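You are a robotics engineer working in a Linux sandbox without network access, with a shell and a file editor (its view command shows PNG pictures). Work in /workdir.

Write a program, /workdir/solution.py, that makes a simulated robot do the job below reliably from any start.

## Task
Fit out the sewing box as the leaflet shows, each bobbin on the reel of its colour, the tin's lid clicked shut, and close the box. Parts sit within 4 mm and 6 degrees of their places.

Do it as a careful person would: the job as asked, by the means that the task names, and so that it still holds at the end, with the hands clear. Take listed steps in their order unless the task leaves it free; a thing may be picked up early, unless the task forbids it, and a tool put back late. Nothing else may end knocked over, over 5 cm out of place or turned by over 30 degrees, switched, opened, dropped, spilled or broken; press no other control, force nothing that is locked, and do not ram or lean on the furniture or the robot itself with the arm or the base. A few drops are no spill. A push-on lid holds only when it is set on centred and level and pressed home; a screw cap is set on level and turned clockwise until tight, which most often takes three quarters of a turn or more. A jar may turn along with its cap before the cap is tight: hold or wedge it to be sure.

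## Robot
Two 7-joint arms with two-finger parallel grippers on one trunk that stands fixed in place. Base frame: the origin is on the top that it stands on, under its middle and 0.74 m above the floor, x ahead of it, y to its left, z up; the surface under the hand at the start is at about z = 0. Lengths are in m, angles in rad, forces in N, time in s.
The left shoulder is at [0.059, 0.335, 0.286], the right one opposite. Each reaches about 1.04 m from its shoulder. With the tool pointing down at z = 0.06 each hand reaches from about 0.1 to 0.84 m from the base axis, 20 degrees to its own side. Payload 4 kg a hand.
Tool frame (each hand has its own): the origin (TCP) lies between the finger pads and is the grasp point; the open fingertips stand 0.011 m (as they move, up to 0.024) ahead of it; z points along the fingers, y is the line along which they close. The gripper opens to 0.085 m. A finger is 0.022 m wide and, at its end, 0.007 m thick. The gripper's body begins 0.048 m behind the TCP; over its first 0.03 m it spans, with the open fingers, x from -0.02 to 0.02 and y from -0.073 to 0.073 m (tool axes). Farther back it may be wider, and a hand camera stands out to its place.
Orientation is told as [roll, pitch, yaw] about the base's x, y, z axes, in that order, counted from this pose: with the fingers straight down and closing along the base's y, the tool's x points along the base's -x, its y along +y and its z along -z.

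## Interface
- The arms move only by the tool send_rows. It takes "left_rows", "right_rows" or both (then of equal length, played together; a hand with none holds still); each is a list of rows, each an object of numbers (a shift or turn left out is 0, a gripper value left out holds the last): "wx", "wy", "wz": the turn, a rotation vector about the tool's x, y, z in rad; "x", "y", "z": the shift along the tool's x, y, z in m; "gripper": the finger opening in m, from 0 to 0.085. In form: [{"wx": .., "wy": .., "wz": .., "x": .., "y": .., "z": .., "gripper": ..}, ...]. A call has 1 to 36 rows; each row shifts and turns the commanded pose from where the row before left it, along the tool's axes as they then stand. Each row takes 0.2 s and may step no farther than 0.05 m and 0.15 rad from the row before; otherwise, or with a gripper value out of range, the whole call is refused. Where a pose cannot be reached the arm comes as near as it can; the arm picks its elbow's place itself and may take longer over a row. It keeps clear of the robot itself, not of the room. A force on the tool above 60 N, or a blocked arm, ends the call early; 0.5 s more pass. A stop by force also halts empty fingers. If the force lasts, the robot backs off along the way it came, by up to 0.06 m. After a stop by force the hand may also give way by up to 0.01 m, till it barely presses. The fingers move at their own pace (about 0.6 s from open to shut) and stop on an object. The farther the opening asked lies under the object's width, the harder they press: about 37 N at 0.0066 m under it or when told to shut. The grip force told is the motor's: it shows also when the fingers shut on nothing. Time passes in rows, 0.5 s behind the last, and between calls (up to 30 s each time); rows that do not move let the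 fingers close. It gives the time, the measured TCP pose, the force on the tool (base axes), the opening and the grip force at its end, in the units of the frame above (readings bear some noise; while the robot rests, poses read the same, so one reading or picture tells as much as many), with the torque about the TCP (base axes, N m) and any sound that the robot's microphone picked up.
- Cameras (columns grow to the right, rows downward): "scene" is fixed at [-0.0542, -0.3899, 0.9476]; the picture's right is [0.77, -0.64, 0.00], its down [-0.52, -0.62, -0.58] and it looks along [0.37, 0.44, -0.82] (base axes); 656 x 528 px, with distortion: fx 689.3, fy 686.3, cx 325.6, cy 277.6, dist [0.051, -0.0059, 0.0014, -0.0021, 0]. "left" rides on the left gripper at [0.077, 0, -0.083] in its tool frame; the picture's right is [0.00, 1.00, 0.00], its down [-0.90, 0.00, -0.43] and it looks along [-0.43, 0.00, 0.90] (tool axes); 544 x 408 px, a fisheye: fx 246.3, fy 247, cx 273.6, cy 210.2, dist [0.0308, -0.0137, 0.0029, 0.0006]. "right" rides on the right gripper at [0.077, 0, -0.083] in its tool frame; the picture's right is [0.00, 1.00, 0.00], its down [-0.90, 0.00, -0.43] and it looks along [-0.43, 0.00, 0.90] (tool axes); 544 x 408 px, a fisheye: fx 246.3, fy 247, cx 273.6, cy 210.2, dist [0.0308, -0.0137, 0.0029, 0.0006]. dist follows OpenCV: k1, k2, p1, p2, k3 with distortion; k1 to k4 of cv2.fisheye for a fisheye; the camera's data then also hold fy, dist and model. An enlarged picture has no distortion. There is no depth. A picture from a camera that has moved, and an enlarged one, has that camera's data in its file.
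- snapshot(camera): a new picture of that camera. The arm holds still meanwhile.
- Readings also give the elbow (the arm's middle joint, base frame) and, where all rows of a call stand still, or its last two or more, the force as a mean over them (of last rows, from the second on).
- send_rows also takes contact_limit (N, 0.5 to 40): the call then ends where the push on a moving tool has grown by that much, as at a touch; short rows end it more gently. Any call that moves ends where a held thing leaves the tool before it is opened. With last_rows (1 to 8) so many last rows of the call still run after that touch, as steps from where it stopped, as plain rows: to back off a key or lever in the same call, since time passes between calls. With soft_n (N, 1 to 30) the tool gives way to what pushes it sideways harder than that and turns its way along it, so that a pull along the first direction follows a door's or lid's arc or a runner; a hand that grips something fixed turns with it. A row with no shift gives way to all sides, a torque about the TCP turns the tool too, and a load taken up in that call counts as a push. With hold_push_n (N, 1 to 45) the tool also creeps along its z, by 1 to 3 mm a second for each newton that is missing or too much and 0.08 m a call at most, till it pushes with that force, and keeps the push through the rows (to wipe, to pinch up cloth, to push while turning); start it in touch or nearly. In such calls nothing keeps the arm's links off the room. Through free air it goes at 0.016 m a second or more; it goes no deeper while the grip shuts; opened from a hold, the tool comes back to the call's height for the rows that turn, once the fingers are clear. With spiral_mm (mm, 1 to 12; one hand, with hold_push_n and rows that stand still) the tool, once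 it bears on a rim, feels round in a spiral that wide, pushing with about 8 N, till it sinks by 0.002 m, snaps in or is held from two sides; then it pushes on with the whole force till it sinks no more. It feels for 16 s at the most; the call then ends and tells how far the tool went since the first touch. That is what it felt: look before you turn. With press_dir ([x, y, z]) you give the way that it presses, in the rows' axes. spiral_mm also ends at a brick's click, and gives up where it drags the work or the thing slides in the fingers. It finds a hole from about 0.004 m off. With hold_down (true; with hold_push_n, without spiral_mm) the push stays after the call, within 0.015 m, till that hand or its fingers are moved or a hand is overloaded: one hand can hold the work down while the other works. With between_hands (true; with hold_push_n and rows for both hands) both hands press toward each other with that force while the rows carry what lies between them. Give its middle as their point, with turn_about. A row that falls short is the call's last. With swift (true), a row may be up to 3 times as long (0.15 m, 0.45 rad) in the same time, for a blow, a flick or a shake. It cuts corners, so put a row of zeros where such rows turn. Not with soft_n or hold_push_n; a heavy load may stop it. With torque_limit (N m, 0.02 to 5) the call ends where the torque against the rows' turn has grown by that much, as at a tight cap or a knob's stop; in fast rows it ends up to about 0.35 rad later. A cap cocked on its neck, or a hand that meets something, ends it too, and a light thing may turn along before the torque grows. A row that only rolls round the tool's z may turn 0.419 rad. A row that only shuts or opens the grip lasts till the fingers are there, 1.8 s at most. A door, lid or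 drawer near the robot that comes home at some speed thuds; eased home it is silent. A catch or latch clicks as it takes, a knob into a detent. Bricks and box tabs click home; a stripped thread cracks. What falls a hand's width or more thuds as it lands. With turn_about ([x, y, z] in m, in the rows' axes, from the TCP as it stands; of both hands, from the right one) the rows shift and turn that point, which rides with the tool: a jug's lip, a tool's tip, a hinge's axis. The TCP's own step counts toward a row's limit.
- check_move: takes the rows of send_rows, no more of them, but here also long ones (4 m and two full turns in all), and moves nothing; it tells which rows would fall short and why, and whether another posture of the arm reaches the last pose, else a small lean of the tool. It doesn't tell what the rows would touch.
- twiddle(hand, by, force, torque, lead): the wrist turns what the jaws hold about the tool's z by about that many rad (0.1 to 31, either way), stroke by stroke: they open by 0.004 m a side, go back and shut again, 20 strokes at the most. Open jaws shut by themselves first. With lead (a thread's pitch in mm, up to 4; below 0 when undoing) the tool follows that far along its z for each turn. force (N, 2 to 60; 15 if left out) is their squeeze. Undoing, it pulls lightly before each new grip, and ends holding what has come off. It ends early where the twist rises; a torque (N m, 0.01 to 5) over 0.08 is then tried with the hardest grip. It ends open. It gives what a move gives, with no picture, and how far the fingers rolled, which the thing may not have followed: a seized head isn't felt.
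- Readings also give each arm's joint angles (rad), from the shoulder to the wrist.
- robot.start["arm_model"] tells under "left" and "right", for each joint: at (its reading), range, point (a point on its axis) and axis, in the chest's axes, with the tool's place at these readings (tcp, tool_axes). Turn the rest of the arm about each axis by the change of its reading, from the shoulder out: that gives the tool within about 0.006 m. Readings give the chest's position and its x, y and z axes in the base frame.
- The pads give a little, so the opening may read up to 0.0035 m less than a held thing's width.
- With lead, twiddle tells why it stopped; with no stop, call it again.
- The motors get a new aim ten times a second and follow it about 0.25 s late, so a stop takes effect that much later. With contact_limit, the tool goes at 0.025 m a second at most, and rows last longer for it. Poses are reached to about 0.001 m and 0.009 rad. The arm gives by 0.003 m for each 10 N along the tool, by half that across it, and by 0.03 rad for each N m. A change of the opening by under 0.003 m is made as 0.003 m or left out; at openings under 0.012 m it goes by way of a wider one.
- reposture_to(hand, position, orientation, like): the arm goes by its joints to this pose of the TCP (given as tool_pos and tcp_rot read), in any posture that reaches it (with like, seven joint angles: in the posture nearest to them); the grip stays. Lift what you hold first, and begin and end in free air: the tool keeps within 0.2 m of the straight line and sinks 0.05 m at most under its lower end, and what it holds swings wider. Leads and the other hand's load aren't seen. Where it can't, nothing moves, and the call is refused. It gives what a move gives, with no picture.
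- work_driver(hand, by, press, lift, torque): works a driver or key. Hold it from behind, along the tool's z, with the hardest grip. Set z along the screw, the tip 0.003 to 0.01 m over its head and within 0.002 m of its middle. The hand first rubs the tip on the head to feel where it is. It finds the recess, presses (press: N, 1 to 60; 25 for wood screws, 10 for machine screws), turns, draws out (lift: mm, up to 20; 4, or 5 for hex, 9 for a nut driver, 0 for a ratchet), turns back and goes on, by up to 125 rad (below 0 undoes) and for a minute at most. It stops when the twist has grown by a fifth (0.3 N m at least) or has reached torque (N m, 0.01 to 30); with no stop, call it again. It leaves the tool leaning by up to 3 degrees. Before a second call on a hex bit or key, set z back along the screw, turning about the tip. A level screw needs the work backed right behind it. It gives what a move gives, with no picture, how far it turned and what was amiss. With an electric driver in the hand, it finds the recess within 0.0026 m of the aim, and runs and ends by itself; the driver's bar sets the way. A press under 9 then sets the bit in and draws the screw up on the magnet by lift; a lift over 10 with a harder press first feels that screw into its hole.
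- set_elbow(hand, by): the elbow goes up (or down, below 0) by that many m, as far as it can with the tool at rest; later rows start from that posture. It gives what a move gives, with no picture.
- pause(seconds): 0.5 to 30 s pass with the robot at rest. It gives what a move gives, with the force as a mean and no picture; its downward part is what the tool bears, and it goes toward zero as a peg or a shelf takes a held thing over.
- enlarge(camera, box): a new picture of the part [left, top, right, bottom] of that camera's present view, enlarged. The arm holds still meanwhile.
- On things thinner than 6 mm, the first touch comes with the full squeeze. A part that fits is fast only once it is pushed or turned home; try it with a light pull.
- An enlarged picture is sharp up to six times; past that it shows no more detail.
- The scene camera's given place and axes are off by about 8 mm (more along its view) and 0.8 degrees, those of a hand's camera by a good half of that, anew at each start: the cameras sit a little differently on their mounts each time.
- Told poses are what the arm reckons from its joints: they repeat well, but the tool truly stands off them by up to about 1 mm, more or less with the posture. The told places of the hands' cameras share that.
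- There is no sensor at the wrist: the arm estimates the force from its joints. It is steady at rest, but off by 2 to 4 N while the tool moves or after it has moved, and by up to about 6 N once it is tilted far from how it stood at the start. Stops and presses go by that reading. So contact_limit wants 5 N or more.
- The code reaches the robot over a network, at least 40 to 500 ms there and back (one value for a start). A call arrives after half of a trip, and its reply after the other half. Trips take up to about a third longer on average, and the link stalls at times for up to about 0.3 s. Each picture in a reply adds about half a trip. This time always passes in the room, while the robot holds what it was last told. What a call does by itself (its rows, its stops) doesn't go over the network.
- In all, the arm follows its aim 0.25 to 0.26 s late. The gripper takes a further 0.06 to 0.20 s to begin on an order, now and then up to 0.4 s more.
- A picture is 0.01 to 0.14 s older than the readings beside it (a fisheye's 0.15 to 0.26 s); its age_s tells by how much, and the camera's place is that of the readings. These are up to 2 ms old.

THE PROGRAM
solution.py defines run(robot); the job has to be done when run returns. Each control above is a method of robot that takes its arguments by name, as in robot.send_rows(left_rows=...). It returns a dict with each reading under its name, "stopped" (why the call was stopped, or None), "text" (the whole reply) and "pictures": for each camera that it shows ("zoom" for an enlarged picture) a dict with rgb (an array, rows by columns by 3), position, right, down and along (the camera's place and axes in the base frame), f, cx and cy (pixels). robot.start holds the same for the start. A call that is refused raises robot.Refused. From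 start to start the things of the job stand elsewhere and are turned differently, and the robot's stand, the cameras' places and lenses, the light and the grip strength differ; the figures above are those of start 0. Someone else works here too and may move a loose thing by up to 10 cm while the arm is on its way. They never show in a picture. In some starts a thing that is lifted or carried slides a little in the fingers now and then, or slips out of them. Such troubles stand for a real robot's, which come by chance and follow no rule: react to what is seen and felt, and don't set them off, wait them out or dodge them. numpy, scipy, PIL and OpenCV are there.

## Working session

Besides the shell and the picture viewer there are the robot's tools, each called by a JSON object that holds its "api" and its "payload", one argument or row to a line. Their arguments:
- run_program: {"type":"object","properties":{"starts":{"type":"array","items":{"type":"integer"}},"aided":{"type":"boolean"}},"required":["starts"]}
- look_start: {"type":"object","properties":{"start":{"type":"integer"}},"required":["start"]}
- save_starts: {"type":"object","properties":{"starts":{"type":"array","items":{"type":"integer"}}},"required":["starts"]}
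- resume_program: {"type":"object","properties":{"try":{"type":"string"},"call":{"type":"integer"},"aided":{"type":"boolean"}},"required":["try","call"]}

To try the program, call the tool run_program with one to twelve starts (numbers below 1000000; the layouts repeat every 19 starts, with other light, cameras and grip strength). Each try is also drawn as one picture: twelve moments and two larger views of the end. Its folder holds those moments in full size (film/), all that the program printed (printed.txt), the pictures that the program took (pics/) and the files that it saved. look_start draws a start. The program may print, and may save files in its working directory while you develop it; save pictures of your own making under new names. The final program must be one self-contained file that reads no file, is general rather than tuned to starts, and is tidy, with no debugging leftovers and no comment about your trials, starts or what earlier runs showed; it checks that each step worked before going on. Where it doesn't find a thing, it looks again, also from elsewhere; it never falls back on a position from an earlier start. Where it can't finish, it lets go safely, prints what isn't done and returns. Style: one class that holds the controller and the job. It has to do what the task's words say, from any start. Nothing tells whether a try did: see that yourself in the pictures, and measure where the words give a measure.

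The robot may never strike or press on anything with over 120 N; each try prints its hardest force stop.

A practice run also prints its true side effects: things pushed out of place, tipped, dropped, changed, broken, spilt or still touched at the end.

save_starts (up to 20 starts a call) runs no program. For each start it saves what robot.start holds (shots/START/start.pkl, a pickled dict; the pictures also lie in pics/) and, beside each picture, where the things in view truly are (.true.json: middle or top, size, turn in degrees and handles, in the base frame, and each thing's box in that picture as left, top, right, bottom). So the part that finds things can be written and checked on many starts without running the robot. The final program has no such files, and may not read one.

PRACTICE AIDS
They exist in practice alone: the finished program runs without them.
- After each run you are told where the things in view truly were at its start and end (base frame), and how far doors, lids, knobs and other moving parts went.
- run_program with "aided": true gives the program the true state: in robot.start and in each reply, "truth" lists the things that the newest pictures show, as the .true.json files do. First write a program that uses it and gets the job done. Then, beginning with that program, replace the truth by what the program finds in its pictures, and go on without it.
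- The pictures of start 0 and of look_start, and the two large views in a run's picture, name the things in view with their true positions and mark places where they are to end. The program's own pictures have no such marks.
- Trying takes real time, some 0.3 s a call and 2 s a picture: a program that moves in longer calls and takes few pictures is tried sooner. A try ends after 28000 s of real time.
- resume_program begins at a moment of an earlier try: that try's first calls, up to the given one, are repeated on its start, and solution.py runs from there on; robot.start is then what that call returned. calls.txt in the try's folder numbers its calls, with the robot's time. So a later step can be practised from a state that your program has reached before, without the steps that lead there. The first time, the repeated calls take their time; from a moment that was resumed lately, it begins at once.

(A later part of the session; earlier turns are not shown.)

```bash
cd /workdir && cat parts/4_find.py
```

```text
    # Finding things

    def sample(self, view, layer, points):
        """Values of a picture's layer at points of the room; not a number outside the picture."""
        camera = inv(self.camera(view)).astype(np.float32)
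        pixels, inside = self.project(view, moved(camera, points.reshape(-1, 3).astype(np.float32)))
        column, row = np.where(inside[:, None], pixels + 0.5, 0).astype(int).T
        values = layer[row, column]
        values[~inside] = np.nan
        return values.reshape(*points.shape[:-1], *layer.shape[2:])

    def add_layers(self, views):
        """Gives each view its colours against the table's and the strength and direction of its edges."""
        table = self.grid(0.02, (0.1, 0.5), (-0.3, 0.3))
        for hand in {view.hand for view in views} - set(self.white):
            seen = [self.sample(view, view.image, table) for view in views if view.hand == hand]
            self.white[hand] = np.nanmedian(np.reshape(seen, (-1, 3)), 0)
        for view in views:
            view.tint = np.log((view.image + 0.02) / (self.white[view.hand] + 0.02)) @ np.float32(
                [[1 / 3, 1, 0], [1 / 3, -1, 1], [1 / 3, 0, -1]])
            smooth = cv2.GaussianBlur(view.tint, (0, 0), 0.8) * np.float32([1, 1.5, 1.5])
            down, across = np.gradient(smooth, axis=(0, 1))
            power = (across ** 2 + down ** 2).sum(2) + 0.025 ** 2
            view.slant = (((across + 1j * down) ** 2).sum(2) / power).astype(np.complex64)

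    @staticmethod
    def grid(step, xs=(-0.1, 0.68), ys=(-0.5, 0.8)):
        x, y = np.meshgrid(np.arange(*xs, step), np.arange(*ys, step), indexing="ij")
        return np.stack([x, y, 0 * x], -1)

    @staticmethod
    def likeness(tint, colour):
        """How well these tints agree with a colour, which may show paler or deeper."""
        hue = np.array(colour[1:])
        depth = np.clip(tint[..., 1:] @ hue / (hue @ hue), 0.7, 1.4)
        error = norm(tint[..., 1:] - depth[..., None] * hue, axis=-1) / (0.025 + 0.2 * norm(hue))
        return 1 / (1 + (error ** 2 + ((tint[..., 0] - colour[0]) / 0.5) ** 2) ** 2 / 4)

    @staticmethod
    def agreed(values, share):
        """The value that this share of the views stays under, of those that have one; zero if under two have."""
        count = np.isfinite(values).sum(0)
        rank = np.round(share * np.maximum(count - 1, 0)).astype(int)
        return np.where(count > 1, np.take_along_axis(np.sort(values, 0), rank[None], 0)[0], 0)

    def flat_candidates(self, thing, views, taken):
        """The likeliest poses of a flat thing by its coloured face, away from the things that are taken."""
        colour, half_x, half_y, z = thing.plan
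        step = 1.5 if half_x < 10 else 3.0
        cells = self.grid(step * MM) + [0, 0, z * MM]
        tints = [cv2.GaussianBlur(view.tint, (0, 0), 0.7 if half_x < 10 else 5) for view in views]
        seen = self.agreed(np.array([self.sample(view, self.likeness(tint, colour), cells)
                                     for view, tint in zip(views, tints)]), 0.25)
        for other in taken:
            near = norm(cells[..., :2] - other.pose[:2, 3], axis=2) < 0.17
            seen[near] *= distance(other.shape.solids, moved(inv(other.pose), cells[near]) * [1, 1, 0]) > 6 * MM
        reach = int((np.hypot(half_x, half_y) + 10) / step)
        x, y = np.mgrid[-reach:reach + 1, -reach:reach + 1] * step
        scores, yaws = np.zeros((2, *seen.shape))
        for yaw in np.arange(0, np.pi, 2 * step / half_y):
            out = np.maximum(abs(x * np.cos(yaw) + y * np.sin(yaw)) - half_x,
                             abs(y * np.cos(yaw) - x * np.sin(yaw)) - half_y)
            face, rim = out < 0, (out > 3) & (out < 9)
            score = cv2.filter2D(seen.astype(np.float32), -1, face / face.sum() - rim / rim.sum(),
                                 borderType=cv2.BORDER_CONSTANT)
            yaws[score > scores] = yaw
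            scores = np.maximum(scores, score)
        found = []
        while scores.max() > 0.2 and len(found) < 4:
            cell = np.unravel_index(scores.argmax(), scores.shape)
            found.append(frame(*cells[cell][:2], thing.rest, yaw=yaws[cell]))
            scores[(abs(moved(inv(found[-1]), cells)[..., :2]) < MM * np.array([half_x + 8, half_y / 2])).all(2)] = 0
        return found

    def round_scores(self, thing, views, cells):
        """How well a round thing, standing at each cell, agrees with the pictures."""
        form, (top, top_radius, top_z), (side, side_radius, side_z) = thing.shape, thing.top, thing.side
        eye = np.array([0.15, 0, 0.4])
        edges = outline(form, eye)
        edges = edges[~hidden(form.solids, edges[:, :3], eye)]
        edges = edges[::len(edges) // 50 + 1]
        patches = np.vstack([circle(top_radius, top_z)[::4, :3], [[side_radius * MM, 0, side_z * MM]]])
        points = np.vstack([edges[:, :3], patches])
        found, tops, sides = [], [], []
        for view in views:
            camera = self.camera(view)
            seen = self.project(view, moved(inv(camera), cells + [0, 0, top_z * MM]))[1]
            sight = camera[:3, 3] - cells[seen]
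            facing = np.exp(1j * np.arctan2(sight[:, 1], sight[:, 0]))[:, None]
            flat = facing * (points[:, 0] + 1j * points[:, 1])
            spots = cells[seen, None] + np.stack([flat.real, flat.imag, points[:, 2] + 0 * flat.real], -1)
            flat = facing * (edges[:, 3] + 1j * edges[:, 4])
            ahead = spots[:, :len(edges)] + 1e-4 * np.stack([flat.real, flat.imag, edges[:, 5] + 0 * flat.real], -1)
            along = (self.project(view, moved(inv(camera), ahead))[0]
                     - self.project(view, moved(inv(camera), spots[:, :len(edges)]))[0]) @ [1, -1j]
            support, tint = np.full(len(cells), np.nan), np.full((len(cells), len(patches), 3), np.nan)
            support[seen] = -(self.sample(view, view.slant, spots[:, :len(edges)])
                              * along ** 2 / (abs(along) ** 2 + 1e-12)).real.mean(1)
            tint[seen] = self.sample(view, view.tint, spots[:, len(edges):])
            tint[np.flatnonzero(seen)[norm(sight[:, :2], axis=1) < 0.4 * sight[:, 2]], -1] = np.nan
            found.append(support)
            tops.append(self.likeness(tint[:, :-1], top).mean(1))
            sides.append(self.likeness(tint[:, -1], side))
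        colours = self.agreed(np.array(tops), 0.5) * (0.2 + 0.8 * self.agreed(np.array(sides), 0.7))
        return self.agreed(np.array(found), 0.5) * np.sqrt(colours)

    def add_backdrop(self, views, but=None):
        """Notes in each view how far off the known things are and how well they explain its colours."""
        known = [(TRUNK, np.eye(4), {}), *((thing.shape, thing.pose, thing.coats) for thing in self.known(but))]
        for view in views:
            camera, size, tint = self.camera(view), view.image.shape[1::-1], view.tint[2::4, 2::4]
            pixels = np.dstack(np.meshgrid(np.arange(2, size[0], 4), np.arange(2, size[1], 4)))
            rays = np.dstack([(pixels - view.centre) / view.f, np.ones(tint.shape[:2])]) @ camera[:3, :3].T
            depth, explained = np.full(tint.shape[:2], 9.0), np.zeros(tint.shape[:2])
            for form, pose, coats in [*known, (shape(gripper(view.opening)[:8] / MM), view.tool, {})]:
                eye, ways = moved(inv(pose), camera[:3, 3]), rays @ pose[:3, :3]
                near = norm(np.cross(ways, form.middle - eye), axis=2) < form.radius * norm(ways, axis=2)
                reach = np.full(depth.shape, np.inf)
                reach[near] = meeting(form.solids, eye, ways[near])
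                front = reach < depth
                depth[front] = reach[front]
                explained[front] = np.max([0 * depth[front], *(self.likeness(tint[front], colour)
                                                               for colour in coats.values())], 0)
            view.depth, view.explained = (cv2.resize(np.float32(layer), size, interpolation=cv2.INTER_NEAREST)
                                          for layer in (depth, explained))

    def clues(self, thing, views, spot, blur):
        """For each view the colours that speak for a thing, and its edges, smeared by this length at the spot."""
        found = []
        for view in views:
            colours = np.dstack([self.likeness(view.tint, colour) for colour in thing.coats.values()])
            width = blur * view.f / max(norm(self.camera(view)[:3, 3] - spot), 0.1)
            found.append(Record(view=view, colours=colours * (1 - 0.8 * view.explained[..., None]), width=width,
                                slant=ndimage.gaussian_filter(view.slant, width) * np.hypot(1, 0.35 * width)))
        return found

    def scores(self, thing, clues, poses):
        """How well a thing in each of these poses agrees with the pictures, by its edges and by its colours."""
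        form, looks = thing.shape, aspects(thing.shape)
        count = looks.along.shape[1]
        coat = np.searchsorted(list(thing.coats), looks.points[:, count:, 2] / MM + 0.1).clip(1) - 1
        sums, weights = np.zeros((2, len(poses))), np.full(len(poses), 0.7)
        for clue in clues:
            view, local = clue.view, np.float32(inv(self.camera(clue.view)) @ poses)
            middles = local[:, :3, :3] @ np.float32(form.middle) + local[:, :3, 3]
            seen = self.project(view, middles)[1]
            local, turns = local[seen], local[seen, :3, :3].transpose(0, 2, 1)
            sight = (-np.einsum("nij,nj->ni", turns, middles[seen]) @ looks.sights.T).argmax(1)
            points, along = looks.points[sight] @ turns + local[:, None, :3, 3], looks.along[sight] @ turns
            pixels, inside = self.project(view, points)
            column, row = (np.where(inside, pixels[..., axis] + 0.5, 0).astype(int) for axis in (0, 1))
            free = inside & (points[..., 2] < view.depth[row, column] + 0.004)
            way = along[..., :2] * points[:, :count, 2:] - points[:, :count, :2] * along[..., 2:]
            way = way[..., 0] - 1j * way[..., 1]
            edge = -(clue.slant[row[:, :count], column[:, :count]] * way ** 2).real / (abs(way) ** 2 + 1e-12)
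            colour = clue.colours[row[:, count:], column[:, count:], coat[sight]]
            share = free.mean(1)
            means = np.array([(edge * free[:, :count]).mean(1), (colour * free[:, count:]).mean(1)])
            sums[:, seen] += np.sqrt(means.clip(0) * share) * share
            weights[seen] += share
        return (sums / weights) ** 2

    def search(self, thing, views, cells, tumbled=True):
        """The likeliest poses of a thing with its middle near one of the cells, each with its score.

        Random guesses (x, y, lift, pitch, slope, yaw) are bred over some rounds, apart for each spot.
        """
        form, random = thing.shape, np.random.default_rng(0)
        sharp, soft = (self.clues(thing, views, cells.mean(0), blur) for blur in (0.5 * MM, 2 * MM))
        promise = [self.sample(clue.view, ndimage.gaussian_filter(clue.colours.max(2), clue.width) * np.minimum(
            ndimage.gaussian_filter(abs(clue.view.slant) ** 2, 3.5 * clue.width), 0.15), cells) for clue in soft]
        promise = self.agreed(np.array(promise), 0.3) ** 2 + 1e-12
        spots = cells[random.choice(len(cells), 15000, p=promise / promise.sum())]
        pitch = np.pi / 2 * random.choice([0, 0, 1, -1, 1, -1, 2], len(spots)) * tumbled
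        pitch += random.uniform(-0.8, 0.8, len(spots)) * (random.random(len(spots)) < 0.2 * tumbled)
        lift = (spots[:, 2] - form.middle[2]) * (random.random(len(spots)) < 0.4 * tumbled)
        guesses = np.c_[spots[:, :2], lift, pitch, 0 * pitch, random.uniform(0, 2 * np.pi, len(spots))]
        corners = form.hull[::len(form.hull) // 60 + 1] - form.middle
        for step in np.geomspace(0.006, 0.0006, 18):
            guesses[:, 2] = guesses[:, 2].clip(0)
            poses = np.tile(np.eye(4), (len(guesses), 1, 1))
            poses[:, :3, :3] = Rotation.from_euler("yxz", guesses[:, 3:]).as_matrix()
            poses[:, :3, 3] = np.c_[guesses[:, :2], guesses[:, 2] - (poses[:, 2, :3] @ corners.T).min(1)]
            poses = poses @ frame(*-form.middle)
            edges, colours = self.scores(thing, soft if step > 0.0015 else sharp, poses)
            score = (edges + 20 * step * colours) * np.sqrt(colours) * (1 - 0.1 * (guesses[:, 2] > 2 * MM))
            score[poses[:, 2, 2] < 0.9] *= 0.6 + 0.3 * min(1, 2 * form.middle[2] / max(thing.width, MM))
            marks = np.c_[guesses[:, :2] / form.radius, poses[:, :3, 2] / 1.5, poses[:, :3, 1] / 1.5 * bool(thing.plan)]
            order, groups = np.argsort(-score), []
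            while len(order) and len(groups) < (30 if step > 0.003 else 10):
                near = norm(marks[order] - marks[order[0]], axis=1) < 0.7
                groups.append(order[near][:12])
                order = order[~near]
            kept = guesses[np.concatenate(groups)]
            spread = np.r_[step, step, step * tumbled, step / form.radius * np.array(
                [tumbled * 1.5, tumbled * bool(thing.plan), 1.5])]
            young = kept[random.integers(len(kept), size=1500)]
            guesses = np.vstack([kept, young + spread * random.normal(size=young.shape) * (random.random(young.shape) < 0.5)])
        return [(score[group[0]], poses[group[0]]) for group in groups]

    def find_flat(self, thing, views, taken):
        fits = [(0.5, None)]
        for start in self.flat_candidates(thing, views, taken):
            showing = [view for view in views if len(self.visible_edges(view, thing.shape, start)) > 60]
            for turn in () if len(showing) < 2 else (0,) if thing.symmetric else (0, np.pi):
                thing.pose = start @ frame(yaw=turn)
                fits.append((self.fit(thing, showing, (0.003, 0.003, 0, 0, 0, 0.03), 0.006), thing.pose))
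            if max(support for support, _ in fits) > 0.62:
                break
        thing.pose = max(fits, key=lambda fit: fit[0])[1]
        self.dbg('flat', thing.name, np.round([f[0] for f in fits[1:]], 2), thing.pose is not None and (np.round(thing.pose[:2, 3], 4), round(np.degrees(heading(thing.pose)) - 90, 1)))  #dbg

    def find_round(self, things, views):
        """Gives each round thing the place on the table where it shows best, the plainest first."""
        cells = self.grid(2.5 * MM, (-0.04, 0.68)).reshape(-1, 3)
        busy = [self.sample(view, cv2.GaussianBlur(abs(view.slant) ** 2, (0, 0), 6), cells + [0, 0, 0.01])
                for view in views]
        cells = cells[self.agreed(np.array(busy), 0.25) > 0.06]
        cells = cells[cKDTree(np.vstack([self.sheets, TRUNK.surface[TRUNK.surface[:, 2] < 0.05]])[:, :2])
                      .query(cells[:, :2], distance_upper_bound=0.02)[0] > 0.012]
        for other in self.known():
            cells = cells[distance(other.shape.solids, moved(inv(other.pose), cells + [0, 0, 0.004])) > 8 * MM]
        scores = np.zeros((len(things), len(cells)))
        for index, thing in enumerate(things):
            colour, radius, z = thing.top
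            tints = np.array([self.sample(view, view.tint, cells + [radius * MM, 0, z * MM]) for view in views])
            likely = self.agreed(self.likeness(tints, colour), 0.6) > 0.3
            scores[index, likely] = self.round_scores(thing, views, cells[likely])
            for name, spot in self.mistaken:
                scores[index] *= name != thing.name or norm(cells - spot, axis=1) > 0.012
        while scores.size and scores.max() > 0.12:
            index, cell = np.unravel_index(scores.argmax(), scores.shape)
            thing, score = things[index], scores[index, cell]
            thing.pose = frame(*cells[cell])
            self.fit(thing, views, (0.002, 0.002), 0.002)
            scores[:, norm(cells - cells[cell], axis=1) < thing.width / 2 + 0.012] = 0
            self.dbg('round', thing.name, round(score, 2), round(scores[index].max(), 2), np.round(thing.pose[:2, 3], 4))  #dbg
            scores[index] = 0

    def textured_points(self, views):
        """Points of the room that two pictures agree on."""
        finder, features, points = cv2.SIFT_create(contrastThreshold=0.03), [], [np.zeros((0, 3))]
        for view in views:
            grey = view.image.mean(2)
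            spots, codes = finder.detectAndCompute(np.clip(grey * 140 / np.median(grey), 0, 255).astype(np.uint8), None)
            if len(spots) > 2:
                camera = self.camera(view)
                rays = np.c_[(cv2.KeyPoint_convert(spots) - view.centre) / view.f, np.ones(len(spots))]
                rays = rays @ camera[:3, :3].T / norm(rays, axis=1, keepdims=True)
                features.append((camera[:3, 3], rays, codes / norm(codes, axis=1, keepdims=True)))
        for (eye, rays, codes), (other_eye, other_rays, other_codes) in combinations(features, 2):
            base, unlike = other_eye - eye, 1 - codes @ other_codes.T
            if 0.02 < norm(base) < 0.45:
                best = np.partition(unlike, 1, axis=1)
                sure = best[:, 0] < 0.6 * best[:, 1]
                first, second = rays[sure], other_rays[unlike.argmin(1)[sure]]
                across = np.cross(first, second)
                sine = norm(across, axis=1) + 1e-9
                depth = (np.cross(base, second) * across).sum(1) / sine ** 2
                meet = (abs(across @ base) < 1.5 * MM * sine) & (depth > 0.1) & (sine > 0.14)
                points.append(eye + first[meet] * depth[meet, None])
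        return np.vstack(points)

    def find_sheets(self, views):
        """Points that cover the leaning leaflets and the stands behind them."""
        points, found = self.textured_points(views), [np.zeros((0, 3))]
        points = points[(points[:, 2] > 0.02) & (points[:, 2] < 0.32)]
        for thing in self.known():
            points = points[distance(thing.shape.solids, moved(inv(thing.pose), points)) > 0.03]
        for _ in range(3):
            best = (0, 0, 0, 0)
            for yaw, lean in product(np.arange(-1, 1, 0.02), np.arange(0.2, 0.8, 0.02)):
                depths = moved(inv(frame(pitch=lean, yaw=yaw)), points[points[:, 2] > 0.072])[:, 0]
                counts, bins = np.histogram(depths, 250, (-0.25, 1))
                best = max(best, (counts.max(), bins[counts.argmax()] + 0.0025, lean, yaw))
            count, depth, lean, yaw = best
            if count < 25:
                break
            plane = frame(pitch=lean, yaw=yaw) @ frame(depth)
            local = moved(inv(plane), points)
            along = np.sort(local[abs(local[:, 0]) < 0.005, 1])
            along = max(np.split(along, np.flatnonzero(np.diff(along) > 0.05) + 1), key=len)
            face = moved(plane, self.grid(0.01, (-0.5, 1), (along[0] - 0.02, along[-1] + 0.03))[..., [2, 1, 0]])
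            face = face[(face[:, 0, 2] > 0) & (face[:, 0, 2] < 0.29)]
            found += [face.reshape(-1, 3), face.reshape(-1, 3) * [1, 1, 0],
                      *(face[:, side] * [1, 1, share] for side in (0, -1) for share in np.arange(0.1, 1, 0.1))]
            points = points[(abs(local[:, 0]) > 0.03) | (abs(local[:, 1] - np.median(along)) > 0.35)]
            self.dbg('sheet', count, round(lean, 2), round(yaw, 2), np.round(face[0, [0, -1]], 3).tolist())  #dbg
        return np.vstack(found)

    def find_clutter(self, views):
        """Points of low things that are no part of the job: there no picture shows the bare table."""
        bare = [(self.likeness(view.tint, TABLE) > 0.05).astype(np.float32) for view in views]
        cells, found = self.grid(4 * MM, (-0.04, 0.68)).reshape(-1, 3), []
        for z in np.arange(0.006, 0.05, 0.008):
            seen = np.array([self.sample(view, 1 - layer, cells + [0, 0, z]) for view, layer in zip(views, bare)])
            cells = cells[(self.agreed(seen, 0.15) > 0.5) & (np.isfinite(seen).sum(0) > 3)]
            found.append(cells + [0, 0, z])
        points, covered = np.vstack(found), [(thing, moved(thing.pose, thing.shape.surface)) for thing in self.known()]
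        apart = cKDTree(np.vstack([cover for _, cover in covered])[:, :2]).query(points[:, :2])[0] > 0.018
        racks = [cover * [1, 1, 0] + [0, 0, 0.02] for thing, cover in covered if thing.rest and not thing.done]
        return np.vstack([points[apart], *racks])

    def study(self, views):
        """Finds the parts that aren't in the box yet and whatever else stands around."""
        loose = [thing for thing in self.parts if not thing.done]
        for thing in loose:
            thing.pose = None
        for thing in loose:
            if thing.plan:
                self.find_flat(thing, views, self.known())
        self.sheets = self.find_sheets(views)
        self.find_round([thing for thing in loose if thing.top], views)
        self.clutter = self.find_clutter(views)

    def find_box(self, views):
        self.find_flat(self.box, views, [])
        if self.box.pose is None:
            raise RuntimeError("the box is not to be seen")

    def add_gauge(self, views):
        """Adds pictures of the box, all taken while it stood in one place, to the cameras' calibration."""
        views = [view for view in views if len(self.visible_edges(view, BOX, self.box.pose)) > 150]
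        self.gauge += [Record(**vars(view), box=self.box.pose, set=len(self.gauge)) for view in views]
        for hand in {view.hand for view in views}:
            self.calibrate(hand)
```

```bash
cd /workdir && cat parts/5_move.py parts/6_plan.py
```

```text
    # Moving

    def tool(self, hand):
        return tool_at([*self.state[f"{hand}_tool_pos"], *self.state[f"{hand}_tcp_rot"]])

    def opening(self, hand):
        return self.state[f"{hand}_gripper_width"]

    def pose(self, hand):
        tool = self.tool(hand)
        return pose_of(tool, middle_yaw(hand, tool) - SIDE[hand] * self.state[f"{hand}_joint angles"][6])

    def rows(self, hand, way, length, angle):
        tools = [tool_at(pose) for pose in steps([self.aimed[hand], *way], length, angle)]
        changes = [inv(a) @ b for a, b in zip(tools, tools[1:])]
        return [dict(zip(ROW, map(float, [*change[:3, 3], *Rotation.from_matrix(change[:3, :3]).as_rotvec()])))
                for change in changes]

    def send(self, hand, rows, goal=None, **options):
        """Plays rows that lead to the goal; returns why the robot stopped, if it did.

        The arm meets its aim only roughly, so a small difference between the two counts but in part.
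        """
        self.state = self.robot.send_rows(**{f"{hand}_rows": rows}, **options)
        self.dbg('send', hand, len(rows), options)  #dbg
        self.aimed[hand] = self.pose(hand)
        self.clicked |= "snap" in self.state["text"] or "click" in self.state["text"]
        if goal is not None:
            miss = goal - self.aimed[hand]
            miss[2] *= not self.state["stopped"]
            self.aimed[hand] += 0.7 * np.clip(miss, -ROUGH, ROUGH)
        if self.held:
            self.held.thing.pose = self.tool(self.held.hand) @ self.held.grip
            if self.opening(self.held.hand) < self.held.opening / 2:
                thing, self.held = self.held.thing, None
                raise RuntimeError(f"the {thing.name} has slipped out of the fingers")
        return self.state["stopped"]

    def move(self, hand, way, length=0.04, opening=None):
        """Follows a way through free air and comes to rest."""
        poses = steps([self.aimed[hand], *way], length, 0.13)[1:]
        for first in range(0, len(poses), 35):
            piece = poses[first:first + 35]
            rows = self.rows(hand, piece, 1, 1) + [STILL]
            if opening is not None:
                rows[0]["gripper"] = float(opening)
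            if self.send(hand, rows, piece[-1]):
                raise RuntimeError(f"the {hand} arm was stopped: {self.state['stopped']}")
            if norm(self.pose(hand)[:3] - piece[-1][:3]) > 0.012:
                raise RuntimeError(f"the {hand} arm fell short of its goal")

    def feel(self, hand, goal, length, force=7):
        """Goes to a pose in steps of this length; returns whether it touched something on the way."""
        rows = self.rows(hand, [goal], max(length, norm((goal - self.aimed[hand])[:3]) / 34), 0.05)
        return bool(self.send(hand, rows + [STILL], goal, contact_limit=force))

    def push_down(self, hand, force, **options):
        self.send(hand, [STILL] * 3, self.aimed[hand] - UP, hold_push_n=force,
                  press_dir=(-self.tool(hand)[2, :3]).tolist(), **options)

    def set_fingers(self, hand, opening):
        self.send(hand, [{"gripper": float(np.clip(opening, 0, 0.085))}, STILL], self.aimed[hand])

    def reaches(self, hand, way):
        """Asks the robot whether the arm can follow this way."""
        text = self.robot.check_move(**{f"{hand}_rows": self.rows(hand, way, 0.3, 1.0)[:36]})["text"]
        self.dbg('check', hand, text)  #dbg
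        return "every row is in reach" in text

    def travel(self, hand, goal, opening=None):
        """Takes a hand to a pose on a clear way, after parking the other one."""
        self.park(OTHER[hand])
        self.move(hand, self.way_to(hand, np.array(goal, float)), opening=opening)

    def parked(self, hand):
        return norm(self.pose(hand)[:3] - PARK[hand][:3]) < 0.02

    def park(self, hand):
        if not self.parked(hand):
            self.move(hand, self.way_to(hand, np.array(PARK[hand])))

    def way_to(self, hand, goal):
        load = self.held if self.held and self.held.hand == hand else None
        way = self.route(hand, self.pose(hand), goal, self.obstacles(load and load.thing), load)
        if way is None:
            raise RuntimeError(f"the {hand} hand has no clear way")
        return way

    def unwind(self, hand):
        """Restores the plain posture of an arm that has drifted far from it."""
        angles = self.state[f"{hand}_joint angles"]
        if max(abs(angles[2]), abs(angles[4]) - 0.4) > 1.2:
            self.travel(hand, READY[hand])
            self.stand_ready(hand)

    def stand_ready(self, hand):
        """Lifts an empty hand and gives its arm the plain posture, with the elbow up and the wrist unwound."""
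        pose = self.aimed[hand] = self.pose(hand)
        self.move(hand, [pose + max(0, HIGH - pose[2]) * UP], opening=0.085)
        goal = np.array(READY[hand])
        bearing = arm(hand, tool_at(goal))[0]
        like = [-SIDE[hand] * bearing, 0.4, 0, 1.5, 0, 1.3, np.pi - SIDE[hand] * (goal[5] - bearing)]
        self.state = self.robot.reposture_to(hand=hand, position=goal[:3].tolist(), orientation=goal[3:].tolist(),
                                             like=[float(angle) for angle in like])
        self.aimed[hand] = self.pose(hand)
        self.dbg('send', hand, 'reposture', {})  #dbg

    # Planning

    def obstacles(self, but=None):
        """Points that cover all that a hand must keep clear of."""
        fence = self.grid(0.025, (0, 0.6), (-0.8, 0.8)).reshape(-1, 3)
        return np.vstack([TRUNK.surface, self.sheets, self.clutter, fence[:, [2, 1, 0]] + [0.70, 0, 0],
                          fence[:, [1, 2, 0]] + [0, self.wall, 0],
                          *(moved(thing.pose, thing.shape.surface) for thing in self.known(but))])

    @staticmethod
    def clearance(solids, place, points, enough=0.025):
        """How far the solids keep from the points."""
        points = moved(inv(place), points)
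        low, high = (solids[:, :3] - solids[:, 3:6]).min(0), (solids[:, :3] + solids[:, 3:6]).max(0)
        points = points[((points > low - enough) & (points < high + enough)).all(1)]
        return distance(solids, points).min(initial=enough)

    def room(self, pose, points, load=None, opening=0.085):
        """How far a hand and its load keep from the points."""
        tool = tool_at(pose)
        room = self.clearance(gripper(load.thing.width if load else opening), tool, points)
        return min(room, self.clearance(load.thing.shape.solids, tool @ load.grip, points)) if load else room

    def route(self, hand, start, goal, points, load=None):
        """The shortest of some simple ways between two poses that is within reach and keeps clear."""
        ways = [[goal]]
        for height in (0.16, 0.24, HIGH):
            up, over = (pose + max(0, height - pose[2]) * UP for pose in (start, goal))
            twist = np.mean([pose[5] - middle_yaw(hand, tool_at(pose)) for pose in (start, goal)])
            ways += [[up, over, goal], [up, goal], [over, goal]]
            for x, y in ((0.33, 0.0), (0.38, 0.25), (0.33, 0.48), (0.28, -0.15)):
                via = np.r_[x, SIDE[hand] * y, (up + over)[2:] / 2]
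                via[5] = middle_yaw(hand, tool_at(via)) + twist
                ways += [[up, via, over, goal], [via, over, goal], [up, via, goal]]
        ways.sort(key=lambda way: norm(np.diff([start, *way], axis=0)[:, :3], axis=1).sum())
        ends = [(pose[:3], self.room(pose, points, load) - MM) for pose in (start, goal)]
        limit = max(1, strain(hand, start), strain(hand, goal)) + 0.01
        for margin in (0.024, 0.008):
            for way in ways:
                poses = steps([start, *way], 0.02, 0.15)
                if all(strain(hand, pose) < limit for pose in poses) and all(
                        self.room(pose, points, load) > min(margin, *(room + 0.05 * norm(pose[:3] - end)
                                                                      for end, room in ends)) for pose in poses):
                    return way
        return None

    @staticmethod
    def holds(thing, tilt):
        """Tool frames that hold a thing, in its own frame; a tilted pad meets it with its lower corner."""
        pad = DOWN @ frame(7 * MM * np.sign(tilt), 0, -fingertip(thing.width))
        return [frame(shift, 0, tip + 4 * MM * abs(np.sin(tilt)), pitch=tilt) @ pad
                for tip, shift in product(thing.tips, thing.shifts)]

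    def stances(self, thing, place, hold, points, spare):
        """For each hand the turns about the thing's axis at which it can take this hold there, best first."""
        found = {hand: [] for hand in SIDE}
        points = points[norm(points[:, :2] - place[:2, 3], axis=1) < 0.15 + points[:, 2]]
        solids = gripper(thing.width + spare)
        for turn in np.pi * (np.array([0.5, -0.5]) if thing.plan else np.arange(24) / 12):
            tool = place @ frame(yaw=turn) @ hold
            lowest = moved(tool, np.array([[x * MM, 0, fingertip(thing.width)] for x in (-11, 11)]))[:, 2].min()
            near = points[points[:, 2] > lowest - 3 * MM]
            room = min(self.clearance(solids[:-2], tool, near, 0.012), self.clearance(solids[-2:], tool, near) - 0.004)
            for hand in SIDE if room > MM else ():
                pose = pose_of(tool, middle_yaw(hand, tool))
                effort = max(strain(hand, pose), strain(hand, backed(pose, HOVER)))
                if effort < 1:
                    found[hand].append(Record(turn=turn, pose=pose, room=room, cost=effort ** 2 + 4 * MM / room))
        return {hand: sorted(options, key=lambda option: option.cost) for hand, options in found.items()}

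    def options(self, thing, target, tilt):
        """Ways to take a thing to the target with the tool tilted by this much, each with a cost."""
        points, found = self.obstacles(thing), []
        for rank, hold in enumerate(self.holds(thing, tilt)):
            picks = self.stances(thing, thing.pose, hold, points, SPARE)
            puts = self.stances(thing, target, hold, points, RELEASE)
            for hand in SIDE:
                for pick, put in product(picks[hand][:6], puts[hand][:6]):
                    if thing.symmetric or pick.turn == put.turn:
                        cost = (pick.cost + put.cost + 0.15 * rank + 3 * abs(tilt) + 0.1 * self.parked(hand)
                                + 0.04 * (abs(pick.pose[5] - put.pose[5]) + abs(pick.pose[5] - self.pose(hand)[5])))
                        found.append(Record(hand=hand, hold=frame(yaw=put.turn) @ hold, spin=pick.turn - put.turn,
                                            pick=pick.pose, put=put.pose, cost=cost, room=min(pick.room, put.room)))
        return found

    @staticmethod
    def way_out(pose):
        """How a thing is lifted: straight up at first, then back along the fingers."""
        return [pose + 0.025 * UP, backed(pose + 0.025 * UP, HOVER - 0.015)]

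    @staticmethod
    def above(pose, target):
        """The pose that holds a thing over its target, clear of all that the box holds."""
        return pose + max(0.03, 0.105 - target[2, 3]) * UP

    def workable(self, thing, target, plan):
        """Whether the whole way of a plan is clear and within the arm's reach."""
        hand, load = plan.hand, Record(thing=thing, grip=inv(plan.hold))
        points, hover, out = self.obstacles(thing), backed(plan.pick, HOVER), self.way_out(plan.pick)
        over, leave = self.above(plan.put, target), backed(plan.put, HOVER)
        sweeps = (([hover, plan.pick], None, SPARE), (out, load, 0), ([over, plan.put], None, 0),
                  ([plan.put, leave], None, RELEASE))
        if any(self.room(pose, points, carried, thing.width + spare) < MM
               for way, carried, spare in sweeps for pose in steps(way, 0.015, 1)):
            self.dbg('sweep', [round(min(self.room(pose, points, carried, thing.width + spare) for pose in steps(way, 0.015, 1)), 4) for way, carried, spare in sweeps])  #dbg
            return False
        there = self.route(hand, self.pose(hand), hover, self.obstacles())
        across = there and self.route(hand, out[-1], over, points, load)
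        self.dbg('routes', there and len(there), across and len(across))  #dbg
        if not across:
            return False
        self.park(OTHER[hand])
        return self.reaches(hand, [*there, plan.pick, *out, *across, plan.put, leave])

    def plan(self, thing, target, tilts=(0, 0.25, 0.5, 0.75)):
        """The best way to take a thing to the target, with as little tilt as will do; None if there is none."""
        found = []
        for tilt in tilts:
            found += [plan for signed in {tilt, -tilt} for plan in self.options(thing, target, signed)]
            found.sort(key=lambda plan: plan.cost)
            failed = []
            for plan in found:
                if plan.cost > 3 + 4 * tilt and tilt < tilts[-1]:
                    break
                if not any(other.hand == plan.hand and norm(other.pick - plan.pick) + norm(other.put - plan.put) < 0.2
                           for other in failed):
                    self.dbg('plan', thing.name, plan.hand, np.round(plan.pick, 3), np.round(plan.put, 3), round(plan.cost, 2), round(plan.room, 4))  #dbg
                    if self.workable(thing, target, plan):
                        return plan
                    failed.append(plan)
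                    plan.cost = np.inf
                if len(failed) > 7:
                    break
            found = [plan for plan in found if plan.cost < np.inf]
        return None

    def free_spots(self, thing):
        """Places on the table where a thing can stand for a while, the roomiest within easy reach first."""
        cells = self.grid(0.02, (0.2, 0.5), (-0.2, 0.25)).reshape(-1, 3)
        room = cKDTree(self.obstacles(thing)[:, :2]).query(cells[:, :2])[0]
        spots = []
        for index in np.argsort(0.1 * norm(cells - [0.33, 0, 0], axis=1) - np.minimum(room, 0.08)):
            clear = room[index] > norm(thing.shape.surface[:, :2], axis=1).max() + 0.012
            if clear and all(norm(cells[index] - spot[:3, 3]) > 0.06 for spot in spots):
                spots.append(frame(*cells[index]))
        return spots[:3]
```

```bash
cd /workdir && cat parts/7_job.py; cat build.py; cat res.py exp.py; cat dev/dbg.txt
```

```text
    # The job

    def survey(self):
        """Overlooks the table with both hands' cameras and finds all that stands on it."""
        views = []
        for hand in SIDE:
            self.stand_ready(hand)
        for hand, stations in STATIONS.items():
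            for x, y, yaw in stations:
                self.travel(hand, (x, y, HIGH, 0, 0, yaw), 0.085)
                views += [self.enlarge(hand, (left, 8, left + 260, 268)) for left in (22, 262)]
        self.add_layers(views)
        self.dbg('survey', views)  #dbg
        if not self.gauge:
            self.box.pose = self.flat_candidates(self.box, views, [])[0]
            self.add_gauge(views)
            self.find_box(views)
            for view in self.gauge:
                view.box = self.box.pose
            for hand in reversed(SIDE):
                self.tune(hand)
        self.find_box(views)
        self.study(views)
        lid = self.parts[-1]
        if lid.pose is not None:
            self.wall = max(self.wall, moved(lid.pose, lid.shape.surface)[:, 1].max() + 0.006)

    def tune(self, hand):
        """Calibrates a hand's camera more closely, from low over the box."""
        views = []
        for twist in (-2.0, -0.7, 0.7, 2.0):
            pose = np.r_[self.box.pose[:2, 3], 0.13, 0, 0, 0]
            pose[5] = middle_yaw(hand, tool_at(pose)) + SIDE[hand] * twist
            pose[:2] += 0.05 * np.array([np.cos(pose[5]), np.sin(pose[5])])
            self.travel(hand, pose)
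            views.append(self.look_at(hand, self.box))
        self.add_gauge(views)

    def track(self, thing, views, spread, reach):
        """Corrects the pose of a thing and takes along all that sits in or on it."""
        before = thing.pose
        support = self.fit(thing, views, spread, reach)
        if support < (0.45 if thing.plan else 0.28):
            thing.pose = before
            raise RuntimeError(f"the {thing.name} isn't where it was")
        carried = [thing]
        for other in self.parts:
            if other.done and any(other.base is base for base in carried):
                other.pose = thing.pose @ inv(before) @ other.pose
                carried.append(other)

    def pick(self, thing, plan):
        hand = plan.hand
        self.travel(hand, backed(plan.pick, HOVER), thing.width + SPARE)
        thing.pose = thing.pose @ frame(yaw=plan.spin)
        self.track(thing, [self.look_at(hand, thing)], self.sliding(thing), 0.004)
        goal = pose_of(thing.pose @ plan.hold, plan.pick[5])
        self.move(hand, [backed(goal, 0.055)], 0.02)
        if self.feel(hand, goal, 0.005) and norm((self.pose(hand) - goal)[:3]) > 0.003:
            raise RuntimeError(f"something is in the way of the grip on the {thing.name}")
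        self.set_fingers(hand, 0)
        if not 0.75 * thing.width - 2 * MM < self.opening(hand) < thing.width + 3 * MM:
            raise RuntimeError(f"the grip on the {thing.name} has failed")
        shift = moved(inv(self.tool(hand)), thing.pose[:3, 3])[1] * self.tool(hand)[:3, 1]
        thing.pose = frame(*-shift) @ thing.pose
        self.fit(thing, [self.look_at(hand, thing)], (0.001, 0.001, 0, 0, 0, 0.01 if thing.plan else 0), 0.002)
        self.held = Record(thing=thing, hand=hand, grip=inv(self.tool(hand)) @ thing.pose, opening=self.opening(hand))
        self.move(hand, self.way_out(self.aimed[hand]), 0.015)

    @staticmethod
    def sliding(thing):
        """How a thing that stands on something may be off its known pose."""
        return (0.002, 0.002, 0, 0, 0, 0.02) if thing.plan else (0.002, 0.002)

    def check_grip(self):
        """Looks whether the held thing has slid, swung or spun between the pads."""
        held, thing = self.held, self.held.thing
        tool, view = self.tool(held.hand), self.look_at(held.hand, thing)
        pads, expected = tool @ frame(z=fingertip(held.opening) - 8 * MM), tool @ held.grip

        def tried(pose, bonus=0.0):
            thing.pose = pose
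            spread = (0.0003, 0.0002, 0.001, 0.002, 0.006, 0.003 * bool(thing.plan))
            return self.fit(thing, [view], spread, 0.001, pads) + bonus, thing.pose

        slides = [frame(z=slide * MM) for slide in (-9, -6, -3, 3, 6, 10, 15)]
        angles = (-0.2, -0.1, -0.04, 0.04, 0.1, 0.2)
        swings = [pads @ frame(pitch=angle) @ inv(pads) for angle in angles]
        spins = [expected @ frame(yaw=angle) @ inv(expected) for angle in angles if thing.shape is RAIL]
        best = first = tried(expected, 0.05)
        for changes in (slides, swings, spins, slides):
            best = max([best, *(tried(change @ best[1]) for change in changes)], key=lambda fit: fit[0])
            if best is first and best[0] > 0.75:
                break
        self.dbg('grip', round(first[0] - 0.05, 2), round(best[0], 2), np.round((best[1] - expected)[:3, 3] * 1000, 1), np.round(Rotation.from_matrix((inv(expected) @ best[1])[:3, :3]).as_rotvec(), 3))  #dbg
        if norm(moved(best[1], thing.shape.hull) - moved(expected, thing.shape.hull), axis=1).max() > 2 * MM:
            held.grip = inv(tool) @ best[1]
            self.dbg('SLID')  #dbg
        thing.pose = tool @ held.grip

    def aim(self, thing, hand):
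        """Looks where the thing's place now is, unless the thing hides it."""
        if thing.shape is not LID:
            views = [self.look_at(hand, self.box)]
            self.track(self.box, views, (0.002, 0.002, 0.001, 0, 0, 0.01), 0.004)
            if thing.base.top:
                self.track(thing.base, views, self.sliding(thing.base), 0.002)
        return thing.base.pose @ thing.place

    def face(self, spot, bearings, height=0.12, hands=SIDE):
        """Takes a hand to where its camera looks at a spot along one of the bearings; returns the hand."""
        points, found = self.obstacles(), []
        for hand, bearing in product(hands, bearings):
            tool = frame(*spot[:2], height, yaw=bearing) @ frame(-0.35 * height) @ DOWN
            pose = pose_of(tool, middle_yaw(hand, tool))
            if strain(hand, pose) < 0.95 and self.room(pose, points) > 0.012:
                found.append((strain(hand, pose) + norm(pose[:3] - self.pose(hand)[:3]), hand, pose))
        if not found:
            return None
        _, hand, pose = min(found, key=lambda option: option[0])
        self.travel(hand, pose, 0.085)
        return hand

    def find_notch(self, thing):
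        """Looks at a short divider from its sides and turns its frame so that the notch is at the right end."""
        lead = 0
        for turn in (0, np.pi):
            hand = self.face(thing.pose[:3, 3], heading(thing.pose) + turn + np.array([-0.2, 0, 0.2]))
            if hand:
                view = self.look_at(hand, thing)
                self.track(thing, [view], self.sliding(thing), 0.004)
                ends = [self.align([view], NOTCH, lambda _, view: inv(self.camera(view)) @ thing.pose @ frame(yaw=end),
                                   [0], [4], self.known(but=thing))[1][0] for end in (0, np.pi)]
                lead += np.nan_to_num(ends[0] - ends[1])
                self.dbg('notch', np.round(ends, 2))  #dbg
            if abs(lead) > 0.25:
                break
        thing.pose = thing.pose @ frame(yaw=np.pi * (lead < 0))

    def jiggle(self, hand, middle, size):
        """Circles round a pose, so that a held thing that rests on a rim finds its way in."""
        ring = [middle + size * np.r_[x, y, 0, 0, 0, 0] for x, y in ((1, 0), (0, 1), (-1, 0), (0, -1), (1, 0))]
        self.send(hand, self.rows(hand, [middle, *ring, middle], MM, 1), middle)

    def lower(self, hand, goal, catches):
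        """Lowers the held thing to the goal, and jiggles it just past each height at which it may catch."""
        for height in (*(catches - 2 * MM), 0):
            level = goal + height * UP
            for size in (1.2 * MM, 2 * MM, 0):
                self.feel(hand, level, 1.5 * MM, 9)
                short = self.pose(hand)[2] - level[2]
                self.dbg('lower', round(height * 1000), np.round((self.pose(hand) - level) * 1000, 1))  #dbg
                if short < 2.5 * MM:
                    break
                if not size:
                    return
                self.jiggle(hand, level + (short - 2 * MM) * UP, size)
            if height:
                self.jiggle(hand, level, 1.2 * MM)

    @staticmethod
    def rise(thing):
        """How high any point of a thing stands over where it belongs."""
        return moved(thing.pose - thing.base.pose @ thing.place, thing.shape.hull)[:, 2].max()

    def insert(self, thing, plan):
        """Takes the held thing to its place; where it sticks, lifts it out and aims anew."""
        hand, entry = plan.hand, thing.catches[0]
        for offset in (0, 0, 0.8, -0.8):
            self.check_grip()
            goal = pose_of(self.aim(thing, hand) @ inv(self.held.grip), plan.put[5])
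            if thing.plan:
                self.move(hand, [goal + (entry + 0.012) * UP], 0.015)
                goal = pose_of(self.aim(thing, hand) @ frame(0, offset * MM) @ inv(self.held.grip), plan.put[5])
            self.move(hand, [goal + (entry + 0.006) * UP], 0.015)
            if thing.shape is TIN_LID:
                self.clicked = False
                self.feel(hand, goal - 3 * MM * UP, MM, 12)
            else:
                self.lower(hand, goal, thing.catches)
            self.check_grip()
            self.dbg('rise', round(self.rise(thing) * 1000, 1))  #dbg
            if self.rise(thing) < (4.5 if thing.shape is TIN_LID else 3.5) * MM:
                return
            self.move(hand, [self.aimed[hand] + (entry + 0.02) * UP], 0.006)
        raise RuntimeError(f"the {thing.name} doesn't go home")

    def press_home(self, thing, hand):
        """Presses the middle of the tin's lid with shut fingers till it has clicked."""
        top = thing.pose @ frame(z=thing.shape.hull[:, 2].max() + fingertip(0))
        goal = np.r_[top[:3, 3], 0, 0, self.aimed[hand][5]]
        self.move(hand, [goal + 0.05 * UP], 0.02, 0)
        self.move(hand, [goal + 0.008 * UP], 0.01)
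        self.feel(hand, goal - 3 * MM * UP, MM)
        self.push_down(hand, 32)
        self.move(hand, [goal + HOVER * UP], 0.015)
        self.set_fingers(hand, 0.06)
        if not self.clicked:
            raise RuntimeError(f"the {thing.name} hasn't clicked")

    def put(self, thing, plan):
        hand = plan.hand
        self.travel(hand, self.above(plan.put, thing.base.pose @ thing.place))
        self.insert(thing, plan)
        self.release(hand)
        thing.pose = thing.base.pose @ thing.place
        if thing.shape is TIN_LID:
            self.press_home(thing, hand)
        self.fit(thing, [self.look_at(hand, thing)], self.sliding(thing), 0.003)
        self.dbg('placed', np.round((inv(thing.base.pose @ thing.place) @ thing.pose)[:3, 3] * 1000, 1))  #dbg
        thing.done = True

    def release(self, hand):
        thing, self.held = self.held.thing, None
        self.set_fingers(hand, thing.width + RELEASE)
        self.move(hand, [backed(self.aimed[hand], HOVER)], 0.015)

    def set_aside(self, thing):
        """Takes a thing that is hard to get at to a free place."""
        for spot in self.free_spots(thing):
            plan = self.plan(thing, spot)
            if plan:
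                self.pick(thing, plan)
                self.travel(plan.hand, self.above(plan.put, spot))
                goal = pose_of(spot @ inv(self.held.grip), plan.put[5])
                self.move(plan.hand, [goal + 0.012 * UP], 0.02)
                self.feel(plan.hand, goal - MM * UP, 0.001)
                self.release(plan.hand)
                thing.pose = frame(*thing.pose[:2, 3], yaw=heading(thing.pose))
                return
        raise RuntimeError(f"no hand can get at the {thing.name}")

    def inspect(self):
        """Looks the box over from two sides."""
        for turn in (0, np.pi):
            hand = self.face(self.box.pose[:3, 3], heading(self.box.pose) + turn + np.array([-0.6, 0, 0.6]), 0.17, ["left"])
            if hand:
                views = [self.look_at(hand, self.box)]
                self.track(self.box, views, (0.002, 0.002, 0.001, 0, 0, 0.01), 0.004)
                for thing in self.parts[:-1]:
                    if thing.done:
                        pose = thing.pose
                        self.fit(thing, views, self.sliding(thing), 0.002)
                        thing.pose = pose

    def fit_in(self, thing):
        self.dbg('part', thing.name)  #dbg
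        if thing.pose is None:
            raise RuntimeError(f"the {thing.name} is not to be seen")
        if not thing.symmetric:
            self.find_notch(thing)
        if thing.shape is LID:
            self.inspect()
        for hand in SIDE:
            self.unwind(hand)
        plan = self.plan(thing, thing.base.pose @ thing.place)
        if plan is None:
            self.set_aside(thing)
            plan = self.plan(thing, thing.base.pose @ thing.place)
        self.pick(thing, plan)
        self.put(thing, plan)

    def run(self):
        if not self.dbg('resume'):  #dbg
            self.survey()
        for thing in self.parts:
            for attempt in range(2):
                if thing.done or not (thing.base is self.box or thing.base.done):
                    break
                try:
                    self.fit_in(thing)
                except (RuntimeError, self.robot.Refused) as trouble:
                    print(self.state["time"], trouble)
                    self.dbg('TROUBLE', trouble)  #dbg
                    if self.held:
                        return
                    for hand in SIDE:
                        self.move(hand, [self.aimed[hand] + max(0, 0.2 - self.aimed[hand][2]) * UP])
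                    if "slipped" in str(trouble) or 1:
                        spot, views = thing.pose[:3, 3], []
                        thing.pose = None
                        for bearing in (0, 1.57, 3.14, 4.71):
                            hand = self.face(spot, bearing + np.array([-0.5, 0, 0.5]), 0.2)
                            views += [self.enlarge(hand, (left, 8, left + 260, 268)) for left in (22, 262) if hand]
                        self.dbg('survey', views)  #dbg
                        self.dbg('part', 'after slip')  #dbg
                        break
                    self.survey()
        for hand in SIDE:
            self.travel(hand, PARK[hand])
        self.dbg('leaflet')  #dbg
#DBGMETHOD


def run(robot):
    SewingBox(robot).run()
"""python3 build.py [final] [resume=STATE.pkl] -> solution.py"""
import glob,sys,re
src=''.join(open(f).read() for f in sorted(glob.glob('/workdir/parts/*.py')))
if 'final' in sys.argv:
    out=[];dedent=None
    for l in src.split('\n'):
        ind=len(l)-len(l.lstrip())
        if dedent is not None:
            if l.strip() and ind<=dedent: dedent=None
            elif l.strip(): l=l[4:]
        if l.endswith('#dbg'):
            if l.split('  #dbg')[0].rstrip().endswith(':'): dedent=ind
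            continue
        if l!='#DBGMETHOD': out.append(l)
    src='\n'.join(out)
else:
    res=[a[7:] for a in sys.argv if a.startswith('resume=')]
    src=src.replace('#DBGMETHOD\n',open('/workdir/dev/dbg.txt').read())+'\nRESUME = '+(repr(open(res[0],'rb').read()) if res else 'None')+'\n'
compile(src,'solution.py','exec')
open('/workdir/solution.py','w').write(src); print(src.count('\n'),'lines')
"""python3 res.py RUN [index|name]: lists states, or builds a resume solution and prints the call number"""
import sys,glob,re,subprocess
run=glob.glob(f'/workdir/runs/{sys.argv[1]}*')[0]
calls=open(run+'/calls.txt').read().split('\n')
S=sorted(glob.glob(run+'/state_*.pkl'))
log=open(run+'/log.txt',errors='ignore').read()
names={float(t):n for n,t in re.findall(r'=== (.*) t=([\d.]+)',log)}
def call(t):
    best=None
    for c in calls:
        m=re.match(r'\s*(\d+)\D+?([\d.]+) ?s',c)
        if m and float(m[2])<=t+0.051 and ('send_rows' in c or 'reposture' in c): best=int(m[1])
    return best
for i,f in enumerate(S):
    t=float(f[-11:-4]); n=names.get(t,'?')
    if len(sys.argv)<3: print(i,t,n,call(t))
    elif sys.argv[2]==str(i) or sys.argv[2]==n:
        subprocess.run(['python3','/workdir/build.py','resume='+f]); print(run.split('/')[-1],'call',call(t),n); break
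"""python3 exp.py FILE [resume=..]: builds a debug solution whose run() is FILE's"""
import sys,subprocess
subprocess.run(['python3','/workdir/build.py',*sys.argv[2:]])
open('/workdir/solution.py','a').write('\n'+open(sys.argv[1]).read())

    def dbg(self, kind, *a):
        import pickle, os, time
        if not hasattr(self, '_d'):
            self._d = Record(n=0, t0=time.time(), log=open('log.txt', 'w', buffering=1), saved=0)
        d = self._d
        np.set_printoptions(suppress=True, linewidth=200)
        if kind == 'resume':
            if RESUME is None:
                return False
            self.__dict__.update(pickle.loads(RESUME))
            for t, u in zip([self.box, *self.parts], [leaflet()[0], *leaflet()[1]]):
                t.__dict__.update({k: v for k, v in vars(u).items() if k not in ('pose', 'done', 'base', 'lost') or k not in vars(t)})
            self.aimed = {h: self.pose(h) for h in SIDE}
            return True
        if kind == 'send':
            h, s = a[0], self.state
            extra = ' | '.join(l for l in s['text'].split('\n') if l.strip() and not l.startswith(('left_', 'right_', 'chest', 'time', 'stopped in', 'left joints allow', 'right joints allow')))
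            print(f"   [{s['time']:.1f}] {h[0]} {a[1]} { {k[:6]: v for k, v in a[2].items() if k != 'press_dir'} or ''}", np.round(self.pose(h), 4), 'F', s[h + '_ft_force'], 'w', s[h + '_gripper_width'], 'J', np.round(s[h + '_joint angles'], 1)[[0, 1, 2, 4]],
                  'STOP ' + str(s['stopped'])[11:].replace('the force on the tool changed by as much as was asked', 'touch').split('; the commanded')[0] if s['stopped'] else '', extra[:400], file=d.log)
            return
        if kind == 'survey':
            pickle.dump(([Record(**{k: (v if k != 'image' else None) for k, v in vars(w).items() if k not in ('tint', 'slant')},
                                 jpg=cv2.imencode('.jpg', np.clip(w.image * 255 + .5, 0, 255).astype(np.uint8), [cv2.IMWRITE_JPEG_QUALITY, 98, cv2.IMWRITE_JPEG_SAMPLING_FACTOR, cv2.IMWRITE_JPEG_SAMPLING_FACTOR_444])[1]) for w in a[0]], self.mount), open(f'survey{d.saved}.pkl', 'wb'))
            d.saved += 1
            return
        if kind == 'part':
            keep = {k: v for k, v in vars(self).items() if k not in ('robot', 'state', '_d', 'gauge')}
            shapes = [t.shape for t in (self.box, *self.parts)]
            for t in (self.box, *self.parts): t.shape = None
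            keep['gauge'] = [0]
            open(f"state_{self.state['time']:07.1f}.pkl", 'wb').write(pickle.dumps(keep))
            for t, s in zip((self.box, *self.parts), shapes): t.shape = s
            print(f"=== {a[0]} t={self.state['time']:.1f} real={time.time() - d.t0:.0f}", file=d.log)
            return
        if kind == 'fit':
            thing, views, others, values, support = a
            import sys
            if len(views) > 3 or sys._getframe(2).f_code.co_name == 'tried' and not sys._getframe(2).f_locals['bonus']:
                return
            d.n += 1
            print(f'  fit#{d.n}', thing.name, values, support, 'at', np.round(thing.pose[:3, 3] * 1000, 1), round(np.degrees(heading(thing.pose)) - 90, 2), file=d.log)
            for k, v in enumerate(views):
                e = self.visible_edges(v, thing.shape, thing.pose, others)
                im = np.clip(v.image * (200 / max(np.percentile(v.image, 95), .2)), 0, 255).astype(np.uint8)
                for u in self.project(v, moved(inv(self.camera(v)) @ thing.pose, e[:, :3]))[0]:
                    cv2.circle(im, (int(u[0] * 16), int(u[1] * 16)), 14, (0, 255, 255), -1, cv2.LINE_AA, 4)
                cv2.imwrite(f'f{d.n:03d}{"abc"[k] if k else ""}.jpg', im[..., ::-1])
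            return
        if kind == 'leaflet':
            p = self.robot.start['pictures'].get('scene') if 'pictures' in self.robot.start else None
            pts = self.sheets[(self.sheets[:, 1] > 0.05) & (self.sheets[:, 2] > 0.08) & (self.sheets[:, 2] < 0.2)]
            if p and len(pts):
                c = moved(inv(self.told(p)), pts.mean(0)); u = p['f'] * c[:2] / c[2] + [p['cx'], p['cy']]
                u = np.clip(u, 100, [555, 427])
                cv2.imwrite('leaflet.jpg', self.robot.enlarge(camera='scene', box=[int(v) for v in (*(u - 100), *(u + 100))])['pictures']['zoom']['rgb'][..., ::-1])
            return
        if kind == 'check':
            a = (a[0], 'ok' if 'every row is in reach' in a[1] else a[1][:400])
        print(' ', kind, *a, file=d.log)
```

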